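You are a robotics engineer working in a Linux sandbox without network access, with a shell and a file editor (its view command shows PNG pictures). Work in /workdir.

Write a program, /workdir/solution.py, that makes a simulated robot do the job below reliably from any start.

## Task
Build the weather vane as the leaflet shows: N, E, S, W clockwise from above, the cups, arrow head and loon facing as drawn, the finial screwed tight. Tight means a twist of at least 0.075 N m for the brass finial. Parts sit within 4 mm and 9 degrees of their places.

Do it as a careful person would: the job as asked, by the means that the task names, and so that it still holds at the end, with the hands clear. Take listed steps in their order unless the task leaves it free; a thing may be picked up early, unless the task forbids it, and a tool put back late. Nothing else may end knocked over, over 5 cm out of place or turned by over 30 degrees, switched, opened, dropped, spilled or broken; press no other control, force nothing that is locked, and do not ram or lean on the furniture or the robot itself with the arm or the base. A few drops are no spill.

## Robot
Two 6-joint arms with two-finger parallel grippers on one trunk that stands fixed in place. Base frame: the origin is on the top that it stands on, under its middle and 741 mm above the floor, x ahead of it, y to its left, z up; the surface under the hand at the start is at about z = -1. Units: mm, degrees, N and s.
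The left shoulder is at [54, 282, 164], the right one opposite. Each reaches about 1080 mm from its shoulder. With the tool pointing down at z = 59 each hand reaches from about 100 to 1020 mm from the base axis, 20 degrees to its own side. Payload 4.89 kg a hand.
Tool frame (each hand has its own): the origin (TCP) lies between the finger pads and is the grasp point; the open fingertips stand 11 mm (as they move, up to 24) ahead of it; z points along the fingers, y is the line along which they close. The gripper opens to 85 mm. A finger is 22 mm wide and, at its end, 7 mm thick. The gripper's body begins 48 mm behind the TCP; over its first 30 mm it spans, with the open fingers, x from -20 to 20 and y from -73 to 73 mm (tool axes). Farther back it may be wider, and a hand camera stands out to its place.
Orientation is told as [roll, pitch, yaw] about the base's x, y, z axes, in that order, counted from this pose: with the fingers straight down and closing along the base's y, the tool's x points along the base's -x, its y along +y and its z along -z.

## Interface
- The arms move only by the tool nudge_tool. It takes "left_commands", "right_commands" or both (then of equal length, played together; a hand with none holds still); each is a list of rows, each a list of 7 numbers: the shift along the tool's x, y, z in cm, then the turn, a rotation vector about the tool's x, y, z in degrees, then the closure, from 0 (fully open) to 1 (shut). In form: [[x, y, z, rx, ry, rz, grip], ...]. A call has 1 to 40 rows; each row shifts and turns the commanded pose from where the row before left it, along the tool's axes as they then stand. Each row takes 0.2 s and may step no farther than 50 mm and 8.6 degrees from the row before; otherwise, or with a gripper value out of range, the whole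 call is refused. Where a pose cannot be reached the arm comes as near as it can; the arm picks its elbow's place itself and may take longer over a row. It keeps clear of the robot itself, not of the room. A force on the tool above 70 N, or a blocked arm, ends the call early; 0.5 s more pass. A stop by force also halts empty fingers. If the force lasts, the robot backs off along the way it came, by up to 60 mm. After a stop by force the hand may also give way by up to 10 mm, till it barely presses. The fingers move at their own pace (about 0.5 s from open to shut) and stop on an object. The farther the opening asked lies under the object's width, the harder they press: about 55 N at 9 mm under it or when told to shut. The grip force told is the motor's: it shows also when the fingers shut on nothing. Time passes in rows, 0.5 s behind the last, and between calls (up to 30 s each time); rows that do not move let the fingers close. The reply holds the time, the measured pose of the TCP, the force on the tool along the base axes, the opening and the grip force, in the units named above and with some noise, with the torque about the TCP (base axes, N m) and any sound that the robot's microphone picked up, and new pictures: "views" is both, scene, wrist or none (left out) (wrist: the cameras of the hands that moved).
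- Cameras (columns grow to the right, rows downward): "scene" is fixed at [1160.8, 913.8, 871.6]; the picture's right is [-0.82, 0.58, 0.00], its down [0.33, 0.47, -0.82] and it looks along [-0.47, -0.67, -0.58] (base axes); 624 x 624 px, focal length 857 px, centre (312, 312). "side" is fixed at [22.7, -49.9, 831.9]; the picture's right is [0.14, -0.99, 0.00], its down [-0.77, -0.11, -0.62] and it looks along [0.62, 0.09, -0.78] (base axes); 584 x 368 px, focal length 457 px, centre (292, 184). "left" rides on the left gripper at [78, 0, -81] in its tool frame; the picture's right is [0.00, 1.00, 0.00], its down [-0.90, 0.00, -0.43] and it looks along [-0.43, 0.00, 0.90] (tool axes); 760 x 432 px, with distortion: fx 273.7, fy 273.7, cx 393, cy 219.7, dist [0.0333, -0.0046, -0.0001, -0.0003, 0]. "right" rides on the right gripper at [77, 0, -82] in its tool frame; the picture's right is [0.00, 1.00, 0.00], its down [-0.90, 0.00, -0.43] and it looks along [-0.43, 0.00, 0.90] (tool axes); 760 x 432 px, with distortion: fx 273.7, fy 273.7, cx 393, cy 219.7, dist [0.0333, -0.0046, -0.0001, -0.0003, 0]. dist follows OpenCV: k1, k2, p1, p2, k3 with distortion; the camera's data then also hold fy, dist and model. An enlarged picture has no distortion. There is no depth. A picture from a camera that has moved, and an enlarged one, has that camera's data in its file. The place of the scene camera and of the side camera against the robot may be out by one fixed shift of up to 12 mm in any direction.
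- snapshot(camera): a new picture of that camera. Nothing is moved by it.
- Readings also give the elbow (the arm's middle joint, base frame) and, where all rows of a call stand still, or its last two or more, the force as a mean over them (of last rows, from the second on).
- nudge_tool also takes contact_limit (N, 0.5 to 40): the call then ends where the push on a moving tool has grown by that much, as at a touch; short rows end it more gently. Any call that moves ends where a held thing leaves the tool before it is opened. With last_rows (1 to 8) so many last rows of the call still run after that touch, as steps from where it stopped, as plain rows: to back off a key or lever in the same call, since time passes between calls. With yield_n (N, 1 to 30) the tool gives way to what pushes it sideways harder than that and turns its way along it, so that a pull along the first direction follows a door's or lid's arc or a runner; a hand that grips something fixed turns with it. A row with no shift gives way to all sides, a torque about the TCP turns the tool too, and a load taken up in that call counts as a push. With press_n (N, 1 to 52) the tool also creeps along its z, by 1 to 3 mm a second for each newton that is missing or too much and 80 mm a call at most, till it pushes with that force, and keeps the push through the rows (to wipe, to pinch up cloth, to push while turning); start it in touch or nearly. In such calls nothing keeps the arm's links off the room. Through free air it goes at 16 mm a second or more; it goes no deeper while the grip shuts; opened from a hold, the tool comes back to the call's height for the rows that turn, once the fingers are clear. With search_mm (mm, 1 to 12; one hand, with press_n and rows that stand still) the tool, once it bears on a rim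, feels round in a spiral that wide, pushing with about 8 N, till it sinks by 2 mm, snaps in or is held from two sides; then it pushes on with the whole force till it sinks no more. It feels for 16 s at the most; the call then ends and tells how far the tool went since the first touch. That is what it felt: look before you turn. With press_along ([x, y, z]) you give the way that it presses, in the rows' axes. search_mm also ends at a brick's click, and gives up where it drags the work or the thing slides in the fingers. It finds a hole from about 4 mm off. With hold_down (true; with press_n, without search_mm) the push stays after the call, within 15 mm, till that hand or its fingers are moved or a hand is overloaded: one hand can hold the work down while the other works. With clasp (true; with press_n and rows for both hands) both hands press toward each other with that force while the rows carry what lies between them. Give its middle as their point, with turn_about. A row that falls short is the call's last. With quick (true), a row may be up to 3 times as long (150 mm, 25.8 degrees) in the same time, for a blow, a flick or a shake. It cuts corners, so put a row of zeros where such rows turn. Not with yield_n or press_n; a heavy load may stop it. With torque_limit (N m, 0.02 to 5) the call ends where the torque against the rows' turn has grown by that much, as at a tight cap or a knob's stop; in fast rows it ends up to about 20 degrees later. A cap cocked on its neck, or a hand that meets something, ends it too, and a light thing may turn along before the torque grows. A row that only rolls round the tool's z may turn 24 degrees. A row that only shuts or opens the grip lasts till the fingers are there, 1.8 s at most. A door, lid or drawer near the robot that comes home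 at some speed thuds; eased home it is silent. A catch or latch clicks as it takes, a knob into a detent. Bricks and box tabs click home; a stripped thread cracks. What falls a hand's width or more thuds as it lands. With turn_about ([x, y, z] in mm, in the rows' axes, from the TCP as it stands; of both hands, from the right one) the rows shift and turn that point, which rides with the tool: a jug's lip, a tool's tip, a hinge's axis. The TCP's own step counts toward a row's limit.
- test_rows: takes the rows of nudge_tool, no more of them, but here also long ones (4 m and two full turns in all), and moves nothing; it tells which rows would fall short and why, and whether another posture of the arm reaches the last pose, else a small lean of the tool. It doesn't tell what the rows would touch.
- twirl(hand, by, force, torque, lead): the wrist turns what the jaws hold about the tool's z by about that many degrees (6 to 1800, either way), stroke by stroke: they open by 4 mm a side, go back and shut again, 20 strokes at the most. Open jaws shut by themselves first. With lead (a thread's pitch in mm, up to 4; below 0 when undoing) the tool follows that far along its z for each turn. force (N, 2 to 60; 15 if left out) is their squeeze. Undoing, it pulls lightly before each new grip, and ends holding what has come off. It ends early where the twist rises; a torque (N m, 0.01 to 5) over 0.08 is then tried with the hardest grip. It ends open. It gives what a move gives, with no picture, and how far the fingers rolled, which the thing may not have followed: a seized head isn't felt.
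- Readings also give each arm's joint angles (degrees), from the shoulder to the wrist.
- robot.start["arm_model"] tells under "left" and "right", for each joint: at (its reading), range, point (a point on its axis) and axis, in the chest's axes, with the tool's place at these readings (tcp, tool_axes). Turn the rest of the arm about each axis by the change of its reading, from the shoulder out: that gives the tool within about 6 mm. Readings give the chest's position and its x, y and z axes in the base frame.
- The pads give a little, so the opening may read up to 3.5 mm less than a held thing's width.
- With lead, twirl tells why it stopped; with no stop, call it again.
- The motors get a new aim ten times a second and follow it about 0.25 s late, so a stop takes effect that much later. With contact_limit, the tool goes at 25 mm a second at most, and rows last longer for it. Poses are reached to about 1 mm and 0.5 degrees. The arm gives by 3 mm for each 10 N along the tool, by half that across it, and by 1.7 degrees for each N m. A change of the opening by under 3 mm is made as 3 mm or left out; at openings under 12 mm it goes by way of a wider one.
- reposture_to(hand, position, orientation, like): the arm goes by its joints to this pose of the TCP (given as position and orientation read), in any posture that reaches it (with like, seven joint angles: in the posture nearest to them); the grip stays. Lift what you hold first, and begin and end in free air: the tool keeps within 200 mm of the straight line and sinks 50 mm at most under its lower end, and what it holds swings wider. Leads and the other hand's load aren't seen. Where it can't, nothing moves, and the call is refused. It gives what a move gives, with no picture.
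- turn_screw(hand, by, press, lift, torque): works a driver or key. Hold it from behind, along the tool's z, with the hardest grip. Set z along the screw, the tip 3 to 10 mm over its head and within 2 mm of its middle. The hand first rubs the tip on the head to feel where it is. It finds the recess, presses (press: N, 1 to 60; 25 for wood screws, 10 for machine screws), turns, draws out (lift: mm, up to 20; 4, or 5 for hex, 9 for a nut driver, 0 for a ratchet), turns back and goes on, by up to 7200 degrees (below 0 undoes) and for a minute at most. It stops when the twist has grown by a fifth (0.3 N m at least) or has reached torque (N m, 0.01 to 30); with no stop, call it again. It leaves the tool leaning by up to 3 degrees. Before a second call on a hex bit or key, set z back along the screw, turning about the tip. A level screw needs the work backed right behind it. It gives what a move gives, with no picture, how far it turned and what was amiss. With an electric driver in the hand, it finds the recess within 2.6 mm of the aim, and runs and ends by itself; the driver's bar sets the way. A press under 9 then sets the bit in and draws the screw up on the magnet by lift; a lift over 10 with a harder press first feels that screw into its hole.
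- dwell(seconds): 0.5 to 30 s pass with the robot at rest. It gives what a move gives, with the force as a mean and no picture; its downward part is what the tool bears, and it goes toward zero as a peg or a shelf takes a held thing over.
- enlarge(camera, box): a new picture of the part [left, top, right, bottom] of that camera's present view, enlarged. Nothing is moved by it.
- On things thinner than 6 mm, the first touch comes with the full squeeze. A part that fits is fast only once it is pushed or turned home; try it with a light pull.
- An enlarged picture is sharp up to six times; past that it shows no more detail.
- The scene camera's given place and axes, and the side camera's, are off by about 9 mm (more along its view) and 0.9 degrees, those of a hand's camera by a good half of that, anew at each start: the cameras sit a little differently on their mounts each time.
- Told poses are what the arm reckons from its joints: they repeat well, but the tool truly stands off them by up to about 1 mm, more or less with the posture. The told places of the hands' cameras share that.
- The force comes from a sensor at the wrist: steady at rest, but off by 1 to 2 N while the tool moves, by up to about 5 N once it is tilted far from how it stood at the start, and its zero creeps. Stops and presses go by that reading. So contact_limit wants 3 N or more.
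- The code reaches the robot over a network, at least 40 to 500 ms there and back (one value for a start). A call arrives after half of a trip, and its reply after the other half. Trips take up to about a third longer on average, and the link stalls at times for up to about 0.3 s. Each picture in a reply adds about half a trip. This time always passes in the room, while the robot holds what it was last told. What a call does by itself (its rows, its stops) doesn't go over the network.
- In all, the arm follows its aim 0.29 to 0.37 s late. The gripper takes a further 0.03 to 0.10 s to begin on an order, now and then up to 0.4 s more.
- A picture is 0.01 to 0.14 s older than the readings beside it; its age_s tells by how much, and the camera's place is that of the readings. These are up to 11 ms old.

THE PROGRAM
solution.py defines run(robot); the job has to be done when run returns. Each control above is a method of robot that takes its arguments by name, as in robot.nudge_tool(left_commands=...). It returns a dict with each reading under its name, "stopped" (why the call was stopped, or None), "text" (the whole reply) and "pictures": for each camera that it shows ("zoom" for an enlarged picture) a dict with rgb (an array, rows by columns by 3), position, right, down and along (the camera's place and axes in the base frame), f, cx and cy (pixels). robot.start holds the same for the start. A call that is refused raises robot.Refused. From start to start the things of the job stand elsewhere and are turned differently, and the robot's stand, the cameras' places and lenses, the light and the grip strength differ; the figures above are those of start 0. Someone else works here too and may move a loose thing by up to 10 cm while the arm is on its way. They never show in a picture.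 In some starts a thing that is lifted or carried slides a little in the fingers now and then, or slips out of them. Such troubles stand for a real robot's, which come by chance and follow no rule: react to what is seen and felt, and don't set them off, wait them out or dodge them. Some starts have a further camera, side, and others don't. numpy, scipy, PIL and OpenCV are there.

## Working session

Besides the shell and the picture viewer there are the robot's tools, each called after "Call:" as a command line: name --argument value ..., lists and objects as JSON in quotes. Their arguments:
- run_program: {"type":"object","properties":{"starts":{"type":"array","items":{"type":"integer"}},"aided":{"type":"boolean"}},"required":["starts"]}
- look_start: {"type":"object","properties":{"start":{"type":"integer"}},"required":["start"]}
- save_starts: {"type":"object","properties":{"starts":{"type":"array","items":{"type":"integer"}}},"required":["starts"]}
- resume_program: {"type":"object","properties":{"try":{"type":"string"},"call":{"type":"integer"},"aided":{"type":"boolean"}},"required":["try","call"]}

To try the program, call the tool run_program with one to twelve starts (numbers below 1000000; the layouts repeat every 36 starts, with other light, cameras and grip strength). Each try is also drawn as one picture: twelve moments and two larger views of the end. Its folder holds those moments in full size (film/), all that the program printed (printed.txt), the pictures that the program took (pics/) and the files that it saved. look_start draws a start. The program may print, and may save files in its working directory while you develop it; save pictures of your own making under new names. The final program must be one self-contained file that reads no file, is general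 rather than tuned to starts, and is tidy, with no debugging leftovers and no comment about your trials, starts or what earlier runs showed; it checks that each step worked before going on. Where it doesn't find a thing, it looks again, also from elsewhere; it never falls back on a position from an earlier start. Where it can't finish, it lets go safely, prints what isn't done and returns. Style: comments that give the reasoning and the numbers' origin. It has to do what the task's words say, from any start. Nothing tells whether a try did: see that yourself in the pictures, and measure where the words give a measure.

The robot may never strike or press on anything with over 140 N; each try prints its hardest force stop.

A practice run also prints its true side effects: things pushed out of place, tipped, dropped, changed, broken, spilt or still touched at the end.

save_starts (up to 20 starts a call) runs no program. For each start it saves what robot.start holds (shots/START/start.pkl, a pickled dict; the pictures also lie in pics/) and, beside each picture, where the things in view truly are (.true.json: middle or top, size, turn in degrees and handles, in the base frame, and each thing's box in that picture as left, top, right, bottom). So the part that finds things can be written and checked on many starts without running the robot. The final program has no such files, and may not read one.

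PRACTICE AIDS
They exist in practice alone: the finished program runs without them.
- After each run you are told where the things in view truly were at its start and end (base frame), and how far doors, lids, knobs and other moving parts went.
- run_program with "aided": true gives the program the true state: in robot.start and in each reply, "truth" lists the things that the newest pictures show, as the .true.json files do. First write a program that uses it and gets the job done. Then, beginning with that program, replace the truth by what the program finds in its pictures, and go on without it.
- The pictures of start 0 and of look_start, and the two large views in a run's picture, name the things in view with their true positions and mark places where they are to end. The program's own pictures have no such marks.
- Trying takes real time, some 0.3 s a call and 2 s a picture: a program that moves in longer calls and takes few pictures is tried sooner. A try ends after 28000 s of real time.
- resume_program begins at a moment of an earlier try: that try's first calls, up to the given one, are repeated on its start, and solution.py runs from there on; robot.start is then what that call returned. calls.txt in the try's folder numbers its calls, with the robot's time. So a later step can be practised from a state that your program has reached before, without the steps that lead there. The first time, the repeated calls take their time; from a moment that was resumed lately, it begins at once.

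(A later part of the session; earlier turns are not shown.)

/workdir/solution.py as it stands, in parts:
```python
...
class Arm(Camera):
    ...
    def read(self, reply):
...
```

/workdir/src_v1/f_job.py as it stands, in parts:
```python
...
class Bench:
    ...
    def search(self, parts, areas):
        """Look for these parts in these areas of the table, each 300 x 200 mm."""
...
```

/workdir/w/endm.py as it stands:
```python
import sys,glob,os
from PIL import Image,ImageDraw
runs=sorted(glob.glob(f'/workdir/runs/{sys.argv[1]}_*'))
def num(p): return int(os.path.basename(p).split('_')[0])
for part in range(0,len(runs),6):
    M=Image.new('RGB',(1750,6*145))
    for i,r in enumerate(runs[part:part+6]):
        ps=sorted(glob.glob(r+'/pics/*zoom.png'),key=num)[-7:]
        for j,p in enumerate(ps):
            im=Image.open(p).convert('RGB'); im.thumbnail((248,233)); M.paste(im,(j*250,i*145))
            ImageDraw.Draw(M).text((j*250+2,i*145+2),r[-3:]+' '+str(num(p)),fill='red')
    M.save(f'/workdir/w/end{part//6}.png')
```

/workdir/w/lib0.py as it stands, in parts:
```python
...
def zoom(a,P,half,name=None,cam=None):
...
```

Call:
run_program --starts '[304,305,306,307,308,309,310,311,312,313,314,315]'

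```text
start 304: the program ran to its end; ended at 2114 s after 1010 calls; force stops 0; side effects: none; picture: runs/043_start304/film.png
truly, at the start (base frame, mm): weather vane foot middle [472.0, 151.0, 117.0], turned 99.0 degrees; copper rain skirt middle [652.0, -95.0, 18.0], turned 99.0 degrees; large copper ball middle [639.0, -12.0, 26.0], turned 99.0 degrees; compass cross middle [464.0, -39.0, 15.0], turned 144.0 degrees; mast sleeve middle [580.0, -87.0, 32.0], turned 99.0 degrees; cup rotor middle [404.0, 340.0, 19.0], turned 99.0 degrees; small copper ball middle [508.0, 346.0, 20.0], turned 99.0 degrees; brass thrust ring middle [496.0, 429.0, 19.0], turned 99.0 degrees; vane bar middle [620.0, 174.0, 19.0], turned 99.0 degrees; north letter middle [527.0, -204.0, 34.0], turned 99.0 degrees; east letter middle [675.0, -182.0, 34.0], turned 99.0 degrees; south letter middle [601.0, -193.0, 34.0], turned 99.0 degrees; west letter middle [453.0, -216.0, 34.0], turned 99.0 degrees; wind cup middle [345.0, 501.0, 34.0], turned 99.0 degrees; wind cup middle [414.0, 512.0, 34.0], turned 99.0 degrees; wind cup middle [483.0, 522.0, 34.0], turned 99.0 degrees
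truly, at the end (base frame, mm): weather vane foot middle [472.0, 150.0, 117.0], turned 98.0 degrees; copper rain skirt middle [472.0, 150.0, 38.0], turned 73.0 degrees; large copper ball middle [472.0, 150.0, 65.0], turned 115.0 degrees; compass cross middle [472.0, 150.0, 90.0], turned 98.0 degrees; mast sleeve middle [472.0, 151.0, 119.0], turned 87.0 degrees; cup rotor middle [484.0, 152.0, 153.0], turned 98.0 degrees; small copper ball middle [472.0, 150.0, 176.0], turned 97.0 degrees; brass thrust ring middle [472.0, 150.0, 192.0], turned 38.0 degrees; vane bar middle [472.0, 150.0, 206.0], turned 98.0 degrees; north letter middle [398.0, 139.0, 109.0], turned -172.0 degrees; east letter middle [461.0, 224.0, 109.0], turned 98.0 degrees; south letter middle [546.0, 161.0, 109.0], turned 8.0 degrees; west letter middle [483.0, 76.0, 109.0], turned -82.0 degrees; wind cup middle [439.0, 196.0, 169.0], turned 128.0 degrees; wind cup middle [449.0, 99.0, 169.0], turned -112.0 degrees; wind cup middle [528.0, 156.0, 169.0], turned 8.0 degrees
Trying again, since the right arm was stopped: stopped in row 7 (right hand): the held thing left the tool; the commanded pose is now the measured one.
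Trying again, since the right arm was stopped: stopped in row 9 (right hand): the held thing left the tool; the commanded pose is now the measured one.
The finial is tight, at 0.15 N m.
The weather vane is built.

start 305: the program ran to its end; ended at 1611 s after 906 calls; force stops 0; side effects: none; picture: runs/043_start305/film.png
truly, at the start (base frame, mm): weather vane foot middle [504.0, -15.0, 118.0], turned 84.0 degrees; copper rain skirt middle [618.0, -315.0, 14.0], turned 84.0 degrees; large copper ball middle [628.0, -227.0, 23.0], turned 84.0 degrees; compass cross middle [442.0, -206.0, 11.0], turned 129.0 degrees; mast sleeve middle [547.0, -287.0, 29.0], turned 84.0 degrees; cup rotor middle [486.0, 194.0, 15.0], turned 84.0 degrees; small copper ball middle [594.0, 172.0, 17.0], turned 84.0 degrees; brass thrust ring middle [604.0, 260.0, 16.0], turned 84.0 degrees; vane bar middle [660.0, -33.0, 15.0], turned 84.0 degrees; north letter middle [461.0, -391.0, 31.0], turned 84.0 degrees; east letter middle [617.0, -409.0, 31.0], turned 84.0 degrees; south letter middle [539.0, -400.0, 31.0], turned 84.0 degrees; west letter middle [383.0, -382.0, 31.0], turned 84.0 degrees; wind cup middle [471.0, 374.0, 32.0], turned 84.0 degrees; wind cup middle [544.0, 366.0, 32.0], turned 84.0 degrees; wind cup middle [617.0, 357.0, 32.0], turned 84.0 degrees
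truly, at the end (base frame, mm): weather vane foot middle [503.0, -16.0, 118.0], turned 83.0 degrees; copper rain skirt middle [502.0, -16.0, 35.0], turned 75.0 degrees; large copper ball middle [503.0, -16.0, 64.0], turned 101.0 degrees; compass cross middle [503.0, -16.0, 89.0], turned 84.0 degrees; mast sleeve middle [504.0, -16.0, 121.0], turned 91.0 degrees; cup rotor middle [516.0, -17.0, 156.0], turned 85.0 degrees; small copper ball middle [503.0, -16.0, 180.0], turned 59.0 degrees; brass thrust ring middle [503.0, -16.0, 197.0], turned 90.0 degrees; vane bar middle [503.0, -16.0, 211.0], turned 83.0 degrees; north letter middle [425.0, -8.0, 110.0], turned 175.0 degrees; east letter middle [512.0, 62.0, 110.0], turned 84.0 degrees; south letter middle [581.0, -25.0, 110.0], turned -7.0 degrees; west letter middle [495.0, -94.0, 110.0], turned -97.0 degrees; wind cup middle [562.0, -24.0, 173.0], turned -5.0 degrees; wind cup middle [481.0, 38.0, 173.0], turned 115.0 degrees; wind cup middle [467.0, -63.0, 173.0], turned -125.0 degrees
The finial is tight, at 0.14 N m.
The weather vane is built.

start 306: the program ran to its end; ended at 1463 s after 897 calls; force stops 0; side effects: none; picture: runs/043_start306/film.png
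truly, at the start (base frame, mm): weather vane foot middle [502.0, 61.0, 117.0], turned 90.0 degrees; copper rain skirt middle [645.0, -219.0, 15.0], turned 90.0 degrees; large copper ball middle [645.0, -133.0, 24.0], turned 90.0 degrees; compass cross middle [463.0, -132.0, 12.0], turned 135.0 degrees; mast sleeve middle [573.0, -200.0, 29.0], turned 90.0 degrees; cup rotor middle [463.0, 263.0, 16.0], turned 90.0 degrees; small copper ball middle [570.0, 253.0, 18.0], turned 90.0 degrees; brass thrust ring middle [571.0, 339.0, 17.0], turned 90.0 degrees; vane bar middle [656.0, 60.0, 16.0], turned 90.0 degrees; north letter middle [500.0, -310.0, 32.0], turned 90.0 degrees; east letter middle [654.0, -311.0, 32.0], turned 90.0 degrees; south letter middle [577.0, -310.0, 32.0], turned 90.0 degrees; west letter middle [423.0, -309.0, 32.0], turned 90.0 degrees; wind cup middle [429.0, 436.0, 32.0], turned 90.0 degrees; wind cup middle [501.0, 436.0, 32.0], turned 90.0 degrees; wind cup middle [574.0, 435.0, 32.0], turned 90.0 degrees
truly, at the end (base frame, mm): weather vane foot middle [502.0, 60.0, 117.0], turned 90.0 degrees; copper rain skirt middle [502.0, 61.0, 36.0], turned 65.0 degrees; large copper ball middle [502.0, 60.0, 64.0], turned 110.0 degrees; compass cross middle [502.0, 60.0, 89.0], turned 90.0 degrees; mast sleeve middle [502.0, 60.0, 120.0], turned 90.0 degrees; cup rotor middle [515.0, 61.0, 154.0], turned 90.0 degrees; small copper ball middle [502.0, 60.0, 177.0], turned 67.0 degrees; brass thrust ring middle [502.0, 60.0, 194.0], turned 61.0 degrees; vane bar middle [502.0, 60.0, 208.0], turned 90.0 degrees; north letter middle [425.0, 61.0, 109.0], turned 178.0 degrees; east letter middle [502.0, 137.0, 109.0], turned 89.0 degrees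; south letter middle [579.0, 60.0, 109.0], turned -1.0 degrees; west letter middle [502.0, -17.0, 109.0], turned -90.0 degrees; wind cup middle [560.0, 59.0, 170.0], turned 0.0 degrees; wind cup middle [471.0, 12.0, 170.0], turned -120.0 degrees; wind cup middle [475.0, 112.0, 170.0], turned 120.0 degrees
The finial is tight, at 0.15 N m.
The weather vane is built.

start 307: the program ran to its end; ended at 1561 s after 936 calls; force stops 0; side effects: none; picture: runs/043_start307/film.png
truly, at the start (base frame, mm): weather vane foot middle [489.0, 94.0, 116.0], turned 97.0 degrees; copper rain skirt middle [662.0, -163.0, 15.0], turned 97.0 degrees; large copper ball middle [652.0, -79.0, 24.0], turned 97.0 degrees; compass cross middle [473.0, -99.0, 13.0], turned 142.0 degrees; mast sleeve middle [589.0, -153.0, 30.0], turned 97.0 degrees; cup rotor middle [427.0, 287.0, 16.0], turned 97.0 degrees; small copper ball middle [533.0, 290.0, 18.0], turned 97.0 degrees; brass thrust ring middle [524.0, 374.0, 17.0], turned 97.0 degrees; vane bar middle [640.0, 111.0, 16.0], turned 97.0 degrees; north letter middle [531.0, -269.0, 32.0], turned 97.0 degrees; east letter middle [682.0, -252.0, 32.0], turned 97.0 degrees; south letter middle [606.0, -260.0, 32.0], turned 97.0 degrees; west letter middle [455.0, -278.0, 32.0], turned 97.0 degrees; wind cup middle [374.0, 453.0, 33.0], turned 97.0 degrees; wind cup middle [444.0, 461.0, 33.0], turned 97.0 degrees; wind cup middle [515.0, 469.0, 33.0], turned 97.0 degrees
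truly, at the end (base frame, mm): weather vane foot middle [491.0, 94.0, 116.0], turned 96.0 degrees; copper rain skirt middle [491.0, 93.0, 36.0], turned 72.0 degrees; large copper ball middle [492.0, 94.0, 64.0], turned 114.0 degrees; compass cross middle [491.0, 94.0, 88.0], turned 96.0 degrees; mast sleeve middle [492.0, 94.0, 119.0], turned 113.0 degrees; cup rotor middle [504.0, 95.0, 153.0], turned 97.0 degrees; small copper ball middle [491.0, 95.0, 175.0], turned 109.0 degrees; brass thrust ring middle [491.0, 94.0, 192.0], turned 57.0 degrees; vane bar middle [491.0, 94.0, 206.0], turned 96.0 degrees; north letter middle [416.0, 86.0, 108.0], turned -174.0 degrees; east letter middle [484.0, 169.0, 108.0], turned 95.0 degrees; south letter middle [566.0, 101.0, 108.0], turned 6.0 degrees; west letter middle [499.0, 18.0, 108.0], turned -84.0 degrees; wind cup middle [549.0, 98.0, 169.0], turned 7.0 degrees; wind cup middle [459.0, 141.0, 169.0], turned 127.0 degrees; wind cup middle [467.0, 43.0, 169.0], turned -113.0 degrees
Trying again, since the large ball caught 25 mm over its place.
Trying again, since the large ball has slid too far in the fingers.
The finial is tight, at 0.19 N m.
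The weather vane is built.

start 308: the program ran to its end; ended at 1409 s after 857 calls; force stops 0; side effects: none; picture: runs/043_start308/film.png
truly, at the start (base frame, mm): weather vane foot middle [495.0, -4.0, 119.0], turned 84.0 degrees; copper rain skirt middle [611.0, -297.0, 16.0], turned 84.0 degrees; large copper ball middle [620.0, -211.0, 25.0], turned 84.0 degrees; compass cross middle [437.0, -192.0, 13.0], turned 129.0 degrees; mast sleeve middle [541.0, -271.0, 30.0], turned 84.0 degrees; cup rotor middle [476.0, 201.0, 17.0], turned 84.0 degrees; small copper ball middle [582.0, 180.0, 19.0], turned 84.0 degrees; brass thrust ring middle [591.0, 267.0, 18.0], turned 84.0 degrees; vane bar middle [649.0, -20.0, 17.0], turned 84.0 degrees; north letter middle [457.0, -374.0, 33.0], turned 84.0 degrees; east letter middle [611.0, -389.0, 33.0], turned 84.0 degrees; south letter middle [534.0, -382.0, 33.0], turned 84.0 degrees; west letter middle [381.0, -366.0, 33.0], turned 84.0 degrees; wind cup middle [459.0, 377.0, 33.0], turned 84.0 degrees; wind cup middle [531.0, 370.0, 33.0], turned 84.0 degrees; wind cup middle [603.0, 362.0, 33.0], turned 84.0 degrees
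truly, at the end (base frame, mm): weather vane foot middle [496.0, -5.0, 119.0], turned 84.0 degrees; copper rain skirt middle [496.0, -5.0, 37.0], turned 76.0 degrees; large copper ball middle [496.0, -4.0, 65.0], turned 104.0 degrees; compass cross middle [496.0, -5.0, 90.0], turned 85.0 degrees; mast sleeve middle [496.0, -5.0, 121.0], turned 78.0 degrees; cup rotor middle [509.0, -6.0, 156.0], turned 84.0 degrees; small copper ball middle [496.0, -5.0, 179.0], turned 57.0 degrees; brass thrust ring middle [496.0, -4.0, 195.0], turned 15.0 degrees; vane bar middle [496.0, -5.0, 210.0], turned 85.0 degrees; north letter middle [419.0, 3.0, 110.0], turned 174.0 degrees; east letter middle [503.0, 72.0, 110.0], turned 84.0 degrees; south letter middle [572.0, -12.0, 110.0], turned -5.0 degrees; west letter middle [489.0, -82.0, 110.0], turned -96.0 degrees; wind cup middle [475.0, 49.0, 172.0], turned 114.0 degrees; wind cup middle [553.0, -13.0, 172.0], turned -6.0 degrees; wind cup middle [460.0, -50.0, 172.0], turned -125.0 degrees
The finial is tight, at 0.13 N m.
The weather vane is built.

start 309: the program ran to its end; ended at 1297 s after 830 calls; force stops 0; side effects: none; picture: runs/043_start309/film.png
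truly, at the start (base frame, mm): weather vane foot middle [482.0, -43.0, 119.0], turned 79.0 degrees; copper rain skirt middle [568.0, -344.0, 17.0], turned 79.0 degrees; large copper ball middle [585.0, -260.0, 25.0], turned 79.0 degrees; compass cross middle [407.0, -224.0, 14.0], turned 124.0 degrees; mast sleeve middle [502.0, -311.0, 31.0], turned 79.0 degrees; cup rotor middle [483.0, 162.0, 17.0], turned 79.0 degrees; small copper ball middle [586.0, 131.0, 19.0], turned 79.0 degrees; brass thrust ring middle [603.0, 216.0, 18.0], turned 79.0 degrees; vane bar middle [633.0, -74.0, 17.0], turned 79.0 degrees; north letter middle [409.0, -405.0, 34.0], turned 79.0 degrees; east letter middle [560.0, -436.0, 34.0], turned 79.0 degrees; south letter middle [485.0, -420.0, 34.0], turned 79.0 degrees; west letter middle [334.0, -390.0, 34.0], turned 79.0 degrees; wind cup middle [483.0, 338.0, 34.0], turned 79.0 degrees; wind cup middle [554.0, 323.0, 34.0], turned 79.0 degrees; wind cup middle [624.0, 309.0, 34.0], turned 79.0 degrees
truly, at the end (base frame, mm): weather vane foot middle [482.0, -44.0, 119.0], turned 79.0 degrees; copper rain skirt middle [482.0, -44.0, 38.0], turned 73.0 degrees; large copper ball middle [481.0, -43.0, 65.0], turned 91.0 degrees; compass cross middle [481.0, -44.0, 90.0], turned 78.0 degrees; mast sleeve middle [482.0, -44.0, 121.0], turned 90.0 degrees; cup rotor middle [494.0, -46.0, 155.0], turned 79.0 degrees; small copper ball middle [481.0, -44.0, 178.0], turned 59.0 degrees; brass thrust ring middle [481.0, -44.0, 195.0], turned 81.0 degrees; vane bar middle [481.0, -44.0, 209.0], turned 81.0 degrees; north letter middle [406.0, -28.0, 110.0], turned 168.0 degrees; east letter middle [496.0, 31.0, 110.0], turned 79.0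 degrees; south letter middle [556.0, -59.0, 110.0], turned -12.0 degrees; west letter middle [466.0, -119.0, 110.0], turned -101.0 degrees; wind cup middle [537.0, -57.0, 172.0], turned -11.0 degrees; wind cup middle [442.0, -85.0, 172.0], turned -131.0 degrees; wind cup middle [464.0, 12.0, 172.0], turned 109.0 degrees
The finial is tight, at 0.21 N m.
The weather vane is built.

start 310: the program ran to its end; ended at 1443 s after 840 calls; force stops 0; side effects: none; picture: runs/043_start310/film.png
truly, at the start (base frame, mm): weather vane foot middle [494.0, -9.0, 112.0], turned 87.0 degrees; copper rain skirt middle [622.0, -291.0, 11.0], turned 87.0 degrees; large copper ball middle [626.0, -206.0, 19.0], turned 87.0 degrees; compass cross middle [446.0, -197.0, 8.0], turned 132.0 degrees; mast sleeve middle [552.0, -269.0, 25.0], turned 87.0 degrees; cup rotor middle [466.0, 192.0, 12.0], turned 87.0 degrees; small copper ball middle [571.0, 177.0, 13.0], turned 87.0 degrees; brass thrust ring middle [576.0, 262.0, 13.0], turned 87.0 degrees; vane bar middle [646.0, -17.0, 12.0], turned 87.0 degrees; north letter middle [475.0, -374.0, 28.0], turned 87.0 degrees; east letter middle [626.0, -382.0, 28.0], turned 87.0 degrees; south letter middle [550.0, -378.0, 28.0], turned 87.0 degrees; west letter middle [399.0, -370.0, 28.0], turned 87.0 degrees; wind cup middle [441.0, 364.0, 28.0], turned 87.0 degrees; wind cup middle [512.0, 360.0, 28.0], turned 87.0 degrees; wind cup middle [583.0, 356.0, 28.0], turned 87.0 degrees
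truly, at the end (base frame, mm): weather vane foot middle [494.0, -9.0, 112.0], turned 87.0 degrees; copper rain skirt middle [495.0, -9.0, 31.0], turned 64.0 degrees; large copper ball middle [495.0, -9.0, 59.0], turned 112.0 degrees; compass cross middle [494.0, -9.0, 84.0], turned 87.0 degrees; mast sleeve middle [494.0, -9.0, 114.0], turned 94.0 degrees; cup rotor middle [507.0, -10.0, 148.0], turned 86.0 degrees; small copper ball middle [495.0, -9.0, 171.0], turned 61.0 degrees; brass thrust ring middle [494.0, -9.0, 187.0], turned 64.0 degrees; vane bar middle [494.0, -9.0, 201.0], turned 88.0 degrees; north letter middle [419.0, -4.0, 103.0], turned 178.0 degrees; east letter middle [499.0, 67.0, 103.0], turned 87.0 degrees; south letter middle [570.0, -13.0, 103.0], turned -3.0 degrees; west letter middle [490.0, -84.0, 103.0], turned -93.0 degrees; wind cup middle [551.0, -15.0, 164.0], turned -1.0 degrees; wind cup middle [471.0, 42.0, 164.0], turned 116.0 degrees; wind cup middle [461.0, -55.0, 164.0], turned -124.0 degrees
The finial is tight, at 0.18 N m.
The weather vane is built.

start 311: the program ran to its end; ended at 1561 s after 830 calls; force stops 0; side effects: none; picture: runs/043_start311/film.png
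truly, at the start (base frame, mm): weather vane foot middle [497.0, 59.0, 122.0], turned 92.0 degrees; copper rain skirt middle [654.0, -224.0, 17.0], turned 92.0 degrees; large copper ball middle [651.0, -135.0, 25.0], turned 92.0 degrees; compass cross middle [463.0, -140.0, 14.0], turned 137.0 degrees; mast sleeve middle [579.0, -206.0, 31.0], turned 92.0 degrees; cup rotor middle [450.0, 266.0, 18.0], turned 92.0 degrees; small copper ball middle [561.0, 259.0, 19.0], turned 92.0 degrees; brass thrust ring middle [558.0, 348.0, 19.0], turned 92.0 degrees; vane bar middle [655.0, 63.0, 18.0], turned 92.0 degrees; north letter middle [508.0, -322.0, 34.0], turned 92.0 degrees; east letter middle [666.0, -317.0, 34.0], turned 92.0 degrees; south letter middle [587.0, -319.0, 34.0], turned 92.0 degrees; west letter middle [429.0, -324.0, 34.0], turned 92.0 degrees; wind cup middle [410.0, 443.0, 34.0], turned 92.0 degrees; wind cup middle [484.0, 445.0, 34.0], turned 92.0 degrees; wind cup middle [558.0, 447.0, 34.0], turned 92.0 degrees
truly, at the end (base frame, mm): weather vane foot middle [498.0, 59.0, 122.0], turned 92.0 degrees; copper rain skirt middle [497.0, 60.0, 38.0], turned 68.0 degrees; large copper ball middle [498.0, 59.0, 67.0], turned 113.0 degrees; compass cross middle [498.0, 60.0, 93.0], turned 92.0 degrees; mast sleeve middle [497.0, 60.0, 124.0], turned 112.0 degrees; cup rotor middle [511.0, 60.0, 160.0], turned 91.0 degrees; small copper ball middle [498.0, 59.0, 183.0], turned 67.0 degrees; brass thrust ring middle [497.0, 60.0, 200.0], turned 51.0 degrees; vane bar middle [498.0, 59.0, 215.0], turned 93.0 degrees; north letter middle [418.0, 57.0, 113.0], turned -178.0 degrees; east letter middle [495.0, 138.0, 113.0], turned 92.0 degrees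; south letter middle [577.0, 62.0, 113.0], turned 2.0 degrees; west letter middle [500.0, -20.0, 113.0], turned -88.0 degrees; wind cup middle [470.0, 112.0, 177.0], turned 121.0 degrees; wind cup middle [467.0, 10.0, 177.0], turned -119.0 degrees; wind cup middle [557.0, 58.0, 177.0], turned 2.0 degrees
The finial is tight, at 0.15 N m.
The weather vane is built.

start 312: the program ran to its end; ended at 1757 s after 926 calls; force stops 0; side effects: none; picture: runs/043_start312/film.png
truly, at the start (base frame, mm): weather vane foot middle [517.0, 116.0, 116.0], turned 97.0 degrees; copper rain skirt middle [695.0, -145.0, 13.0], turned 97.0 degrees; large copper ball middle [685.0, -58.0, 22.0], turned 97.0 degrees; compass cross middle [502.0, -81.0, 10.0], turned 142.0 degrees; mast sleeve middle [621.0, -134.0, 27.0], turned 97.0 degrees; cup rotor middle [453.0, 313.0, 14.0], turned 97.0 degrees; small copper ball middle [561.0, 317.0, 16.0], turned 97.0 degrees; brass thrust ring middle [551.0, 403.0, 15.0], turned 97.0 degrees; vane bar middle [671.0, 135.0, 14.0], turned 97.0 degrees; north letter middle [562.0, -254.0, 30.0], turned 97.0 degrees; east letter middle [716.0, -235.0, 30.0], turned 97.0 degrees; south letter middle [639.0, -244.0, 30.0], turned 97.0 degrees; west letter middle [485.0, -263.0, 30.0], turned 97.0 degrees; wind cup middle [397.0, 482.0, 30.0], turned 97.0 degrees; wind cup middle [469.0, 491.0, 30.0], turned 97.0 degrees; wind cup middle [541.0, 499.0, 30.0], turned 97.0 degrees
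truly, at the end (base frame, mm): weather vane foot middle [518.0, 115.0, 116.0], turned 97.0 degrees; copper rain skirt middle [518.0, 115.0, 34.0], turned 58.0 degrees; large copper ball middle [517.0, 116.0, 62.0], turned 121.0 degrees; compass cross middle [517.0, 115.0, 87.0], turned 96.0 degrees; mast sleeve middle [518.0, 116.0, 118.0], turned 100.0 degrees; cup rotor middle [531.0, 117.0, 153.0], turned 97.0 degrees; small copper ball middle [518.0, 115.0, 176.0], turned 71.0 degrees; brass thrust ring middle [517.0, 116.0, 193.0], turned 9.0 degrees; vane bar middle [518.0, 116.0, 207.0], turned 97.0 degrees; north letter middle [441.0, 107.0, 108.0], turned -173.0 degrees; east letter middle [509.0, 192.0, 108.0], turned 97.0 degrees; south letter middle [594.0, 123.0, 108.0], turned 7.0 degrees; west letter middle [526.0, 38.0, 108.0], turned -84.0 degrees; wind cup middle [493.0, 64.0, 170.0], turned -112.0 degrees; wind cup middle [485.0, 164.0, 170.0], turned 127.0 degrees; wind cup middle [576.0, 120.0, 170.0], turned 7.0 degrees
Trying again, since the right arm was stopped: stopped in row 18 (right hand): the held thing left the tool; the commanded pose is now the measured one.
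Trying again, since the rotor is no longer where it was.
Trying again, since the left arm was stopped: stopped in row 6 (left hand): the held thing left the tool; the commanded pose is now the measured one.
The finial is tight, at 0.15 N m.
The weather vane is built.

start 313: the program ran to its end; ended at 1595 s after 852 calls; force stops 0; side effects: none; picture: runs/043_start313/film.png
truly, at the start (base frame, mm): weather vane foot middle [468.0, 139.0, 114.0], turned 99.0 degrees; copper rain skirt middle [653.0, -116.0, 11.0], turned 99.0 degrees; large copper ball middle [640.0, -30.0, 20.0], turned 99.0 degrees; compass cross middle [458.0, -58.0, 8.0], turned 144.0 degrees; mast sleeve middle [578.0, -108.0, 25.0], turned 99.0 degrees; cup rotor middle [398.0, 334.0, 12.0], turned 99.0 degrees; small copper ball middle [506.0, 341.0, 14.0], turned 99.0 degrees; brass thrust ring middle [493.0, 427.0, 13.0], turned 99.0 degrees; vane bar middle [621.0, 162.0, 12.0], turned 99.0 degrees; north letter middle [523.0, -229.0, 28.0], turned 99.0 degrees; east letter middle [676.0, -206.0, 28.0], turned 99.0 degrees; south letter middle [599.0, -217.0, 28.0], turned 99.0 degrees; west letter middle [446.0, -240.0, 28.0], turned 99.0 degrees; wind cup middle [337.0, 501.0, 28.0], turned 99.0 degrees; wind cup middle [409.0, 512.0, 28.0], turned 99.0 degrees; wind cup middle [481.0, 523.0, 28.0], turned 99.0 degrees
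truly, at the end (base frame, mm): weather vane foot middle [468.0, 138.0, 114.0], turned 98.0 degrees; copper rain skirt middle [467.0, 139.0, 32.0], turned 75.0 degrees; large copper ball middle [467.0, 139.0, 60.0], turned 117.0 degrees; compass cross middle [467.0, 138.0, 85.0], turned 99.0 degrees; mast sleeve middle [468.0, 139.0, 116.0], turned 100.0 degrees; cup rotor middle [481.0, 141.0, 151.0], turned 98.0 degrees; small copper ball middle [468.0, 139.0, 174.0], turned 62.0 degrees; brass thrust ring middle [467.0, 139.0, 191.0], turned 58.0 degrees; vane bar middle [468.0, 138.0, 206.0], turned 99.0 degrees; north letter middle [391.0, 127.0, 106.0], turned -170.0 degrees; east letter middle [456.0, 215.0, 106.0], turned 101.0 degrees; south letter middle [544.0, 150.0, 106.0], turned 9.0 degrees; west letter middle [479.0, 62.0, 106.0], turned -80.0 degrees; wind cup middle [433.0, 185.0, 168.0], turned 128.0 degrees; wind cup middle [444.0, 85.0, 167.0], turned -111.0 degrees; wind cup middle [525.0, 145.0, 168.0], turned 8.0 degrees
The finial is tight, at 0.14 N m.
The weather vane is built.

start 314: the program ran to its end; ended at 1433 s after 847 calls; force stops 0; side effects: none; picture: runs/043_start314/film.png
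truly, at the start (base frame, mm): weather vane foot middle [511.0, -5.0, 123.0], turned 83.0 degrees; copper rain skirt middle [623.0, -311.0, 17.0], turned 83.0 degrees; large copper ball middle [634.0, -222.0, 26.0], turned 83.0 degrees; compass cross middle [446.0, -198.0, 14.0], turned 128.0 degrees; mast sleeve middle [551.0, -282.0, 32.0], turned 83.0 degrees; cup rotor middle [496.0, 208.0, 18.0], turned 83.0 degrees; small copper ball middle [605.0, 184.0, 20.0], turned 83.0 degrees; brass thrust ring middle [617.0, 273.0, 19.0], turned 83.0 degrees; vane bar middle [669.0, -25.0, 18.0], turned 83.0 degrees; north letter middle [463.0, -387.0, 35.0], turned 83.0 degrees; east letter middle [621.0, -407.0, 35.0], turned 83.0 degrees; south letter middle [542.0, -397.0, 35.0], turned 83.0 degrees; west letter middle [383.0, -376.0, 35.0], turned 83.0 degrees; wind cup middle [483.0, 391.0, 35.0], turned 83.0 degrees; wind cup middle [557.0, 381.0, 35.0], turned 83.0 degrees; wind cup middle [631.0, 372.0, 35.0], turned 83.0 degrees
truly, at the end (base frame, mm): weather vane foot middle [510.0, -5.0, 123.0], turned 83.0 degrees; copper rain skirt middle [511.0, -4.0, 39.0], turned 63.0 degrees; large copper ball middle [510.0, -4.0, 68.0], turned 103.0 degrees; compass cross middle [510.0, -4.0, 94.0], turned 83.0 degrees; mast sleeve middle [510.0, -5.0, 126.0], turned 99.0 degrees; cup rotor middle [523.0, -6.0, 162.0], turned 84.0 degrees; small copper ball middle [510.0, -5.0, 186.0], turned 65.0 degrees; brass thrust ring middle [510.0, -5.0, 202.0], turned 70.0 degrees; vane bar middle [510.0, -5.0, 217.0], turned 84.0 degrees; north letter middle [430.0, 5.0, 115.0], turned 173.0 degrees; east letter middle [519.0, 75.0, 115.0], turned 83.0 degrees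; south letter middle [589.0, -14.0, 115.0], turned -7.0 degrees; west letter middle [500.0, -84.0, 115.0], turned -97.0 degrees; wind cup middle [569.0, -13.0, 179.0], turned -6.0 degrees; wind cup middle [473.0, -52.0, 179.0], turned -126.0 degrees; wind cup middle [487.0, 51.0, 179.0], turned 114.0 degrees
The finial is tight, at 0.17 N m.
The weather vane is built.

start 315: the program ran to its end; ended at 1411 s after 837 calls; force stops 0; side effects: none; picture: runs/043_start315/film.png
truly, at the start (base frame, mm): weather vane foot middle [504.0, -11.0, 111.0], turned 83.0 degrees; copper rain skirt middle [610.0, -298.0, 12.0], turned 83.0 degrees; large copper ball middle [620.0, -214.0, 20.0], turned 83.0 degrees; compass cross middle [444.0, -192.0, 9.0], turned 128.0 degrees; mast sleeve middle [543.0, -270.0, 26.0], turned 83.0 degrees; cup rotor middle [490.0, 190.0, 13.0], turned 83.0 degrees; small copper ball middle [592.0, 167.0, 15.0], turned 83.0 degrees; brass thrust ring middle [603.0, 251.0, 14.0], turned 83.0 degrees; vane bar middle [653.0, -29.0, 13.0], turned 83.0 degrees; north letter middle [459.0, -369.0, 29.0], turned 83.0 degrees; east letter middle [608.0, -387.0, 29.0], turned 83.0 degrees; south letter middle [534.0, -378.0, 29.0], turned 83.0 degrees; west letter middle [385.0, -359.0, 29.0], turned 83.0 degrees; wind cup middle [477.0, 361.0, 29.0], turned 83.0 degrees; wind cup middle [547.0, 353.0, 29.0], turned 83.0 degrees; wind cup middle [617.0, 344.0, 29.0], turned 83.0 degrees
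truly, at the end (base frame, mm): weather vane foot middle [503.0, -11.0, 111.0], turned 85.0 degrees; copper rain skirt middle [503.0, -10.0, 32.0], turned 75.0 degrees; large copper ball middle [503.0, -10.0, 60.0], turned 91.0 degrees; compass cross middle [503.0, -11.0, 84.0], turned 85.0 degrees; mast sleeve middle [503.0, -11.0, 114.0], turned 91.0 degrees; cup rotor middle [515.0, -12.0, 148.0], turned 84.0 degrees; small copper ball middle [503.0, -11.0, 170.0], turned 93.0 degrees; brass thrust ring middle [503.0, -11.0, 186.0], turned 59.0 degrees; vane bar middle [503.0, -11.0, 200.0], turned 84.0 degrees; north letter middle [428.0, -4.0, 103.0], turned 175.0 degrees; east letter middle [510.0, 64.0, 103.0], turned 85.0 degrees; south letter middle [578.0, -18.0, 103.0], turned -5.0 degrees; west letter middle [496.0, -85.0, 103.0], turned -96.0 degrees; wind cup middle [482.0, 42.0, 164.0], turned 114.0 degrees; wind cup middle [558.0, -19.0, 164.0], turned -6.0 degrees; wind cup middle [468.0, -55.0, 164.0], turned -124.0 degrees
The finial is tight, at 0.15 N m.
The weather vane is built.
```

```bash
cd /workdir; cmp solution.py /tmp/final_v13.py && cmp solution.py runs/043_start304/solution.py && echo same
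sed -i 's/6\*235/6*145/; s/i\*235/i*145/g' w/endm.py; python3 w/endm.py 043
python3 - <<'E'
import ast,re
s=open('solution.py').read(); t=ast.parse(s)
names=set()
for n in ast.walk(t):
    if isinstance(n,(ast.FunctionDef,ast.ClassDef)): names.add(n.name)
    elif isinstance(n,ast.Name) and isinstance(n.ctx,ast.Store): names.add(n.id)
    elif isinstance(n,ast.Attribute) and isinstance(n.ctx,ast.Store): names.add(n.attr)
    elif isinstance(n,ast.alias): names.add(n.asname or n.name)
used={n.id for n in ast.walk(t) if isinstance(n,ast.Name) and isinstance(n.ctx,ast.Load)}|{n.attr for n in ast.walk(t) if isinstance(n,ast.Attribute) and isinstance(n.ctx,ast.Load)}
print('unused',sorted(names-used))
print([l.strip()[:90] for l in s.splitlines() if re.search(r'\bopen\(|pickle|truth|imwrite|start \d|\btrial|\bdev\b|TODO',l)])
E
```

```text
same
unused ['_']
['def across(trial):', 'place, camera = poses(trial)']
```

View /workdir/w/end0.png

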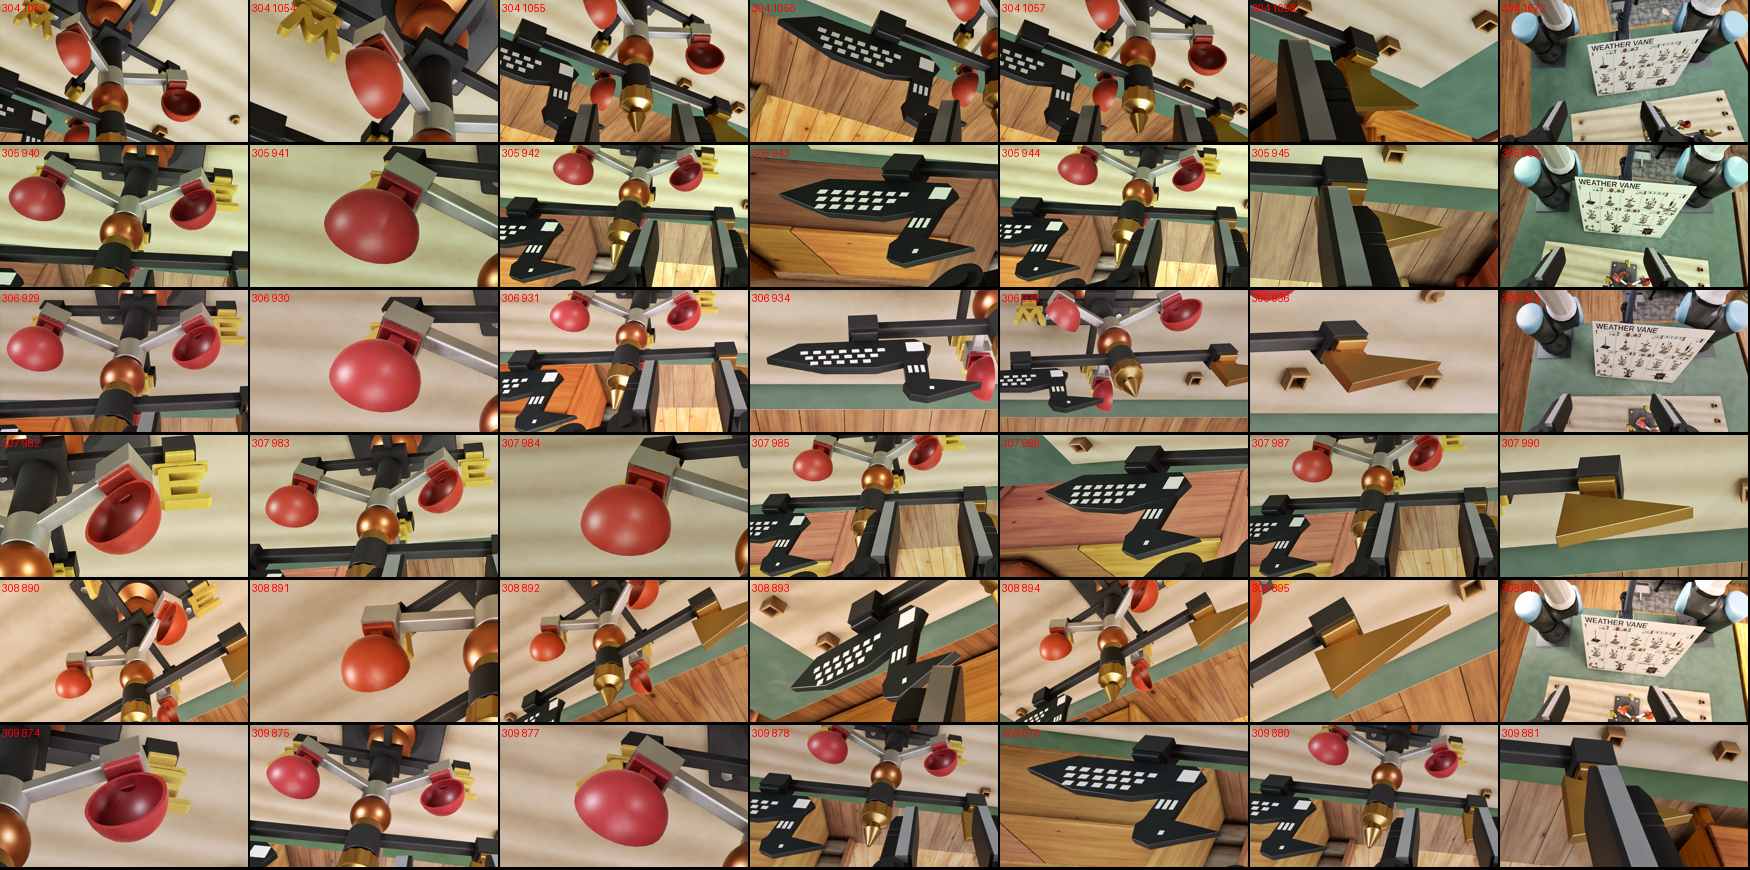

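View /workdir/w/end1.png

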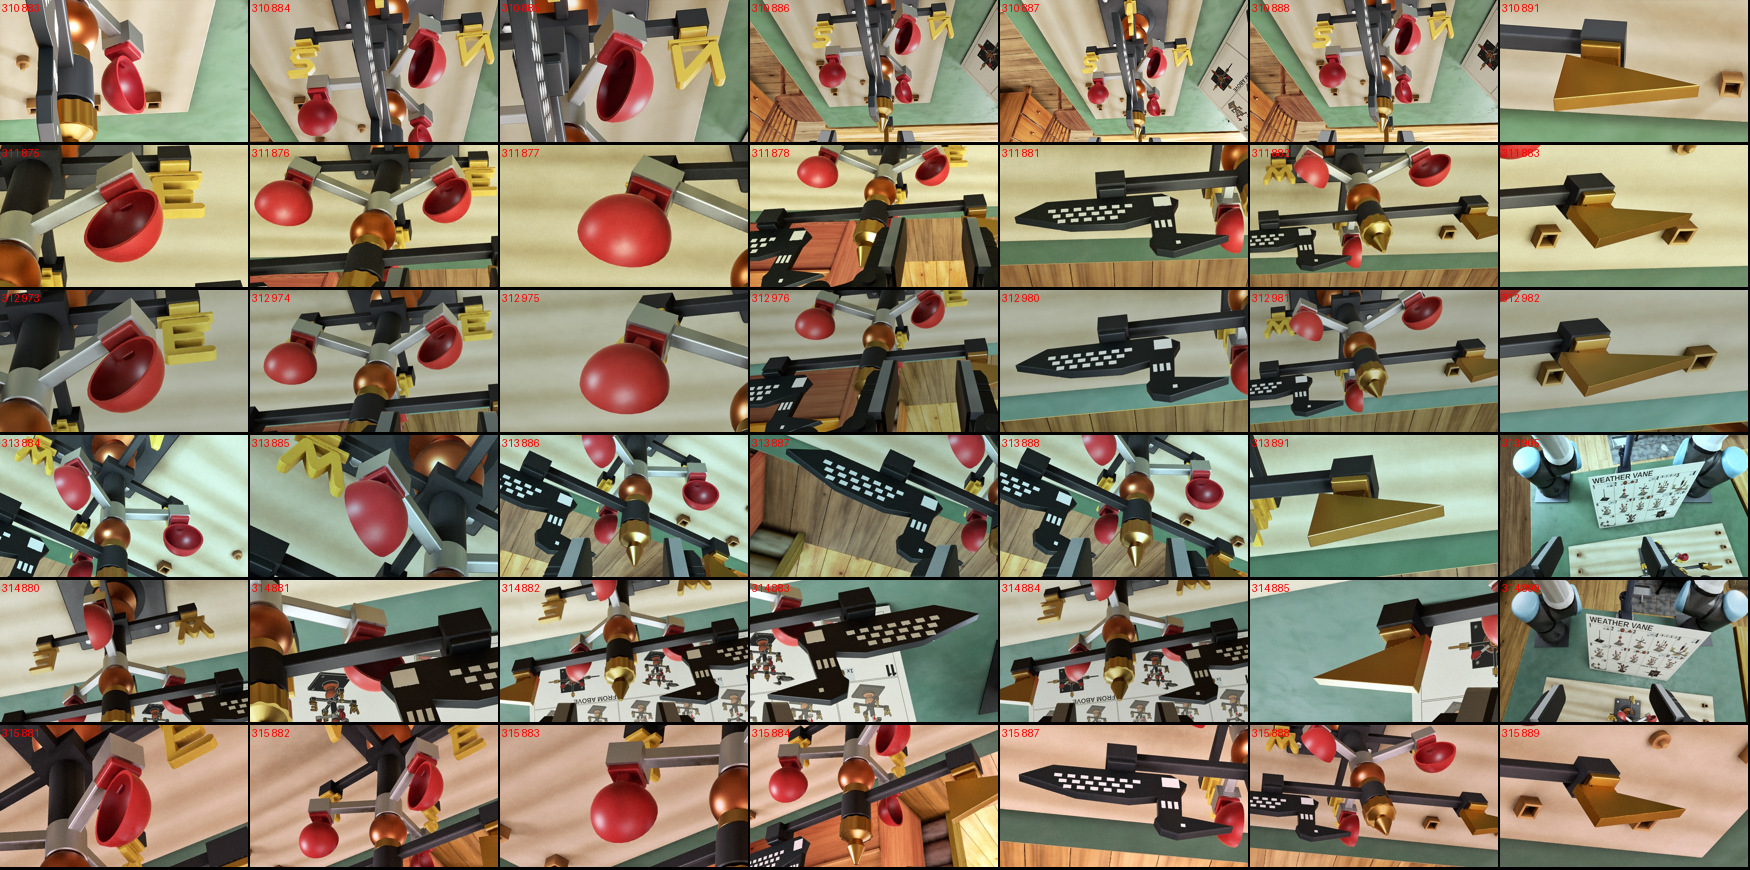

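```bash
cd /workdir; python3 - <<'E'
import glob,os
from PIL import Image,ImageDraw
r='runs/043_start310'
num=lambda p:int(os.path.basename(p).split('_')[0])
ps=sorted(glob.glob(r+'/pics/*zoom.png'),key=num)[-36:-20]
M=Image.new('RGB',(1600,580))
for k,p in enumerate(ps):
    im=Image.open(p).convert('RGB'); im.thumbnail((248,143)); M.paste(im,(k%4*250,k//4*145)); ImageDraw.Draw(M).text((k%4*250+2,k//4*145+2),str(num(p)),fill='red')
f=Image.open(sorted(glob.glob(r+'/film/*'))[-1]).convert('RGB')
M.paste(f.crop((260,80,420,240)).resize((580,580),Image.LANCZOS),(1010,0)); M.save('w/o.png')
E
```

```text
(no output)
```

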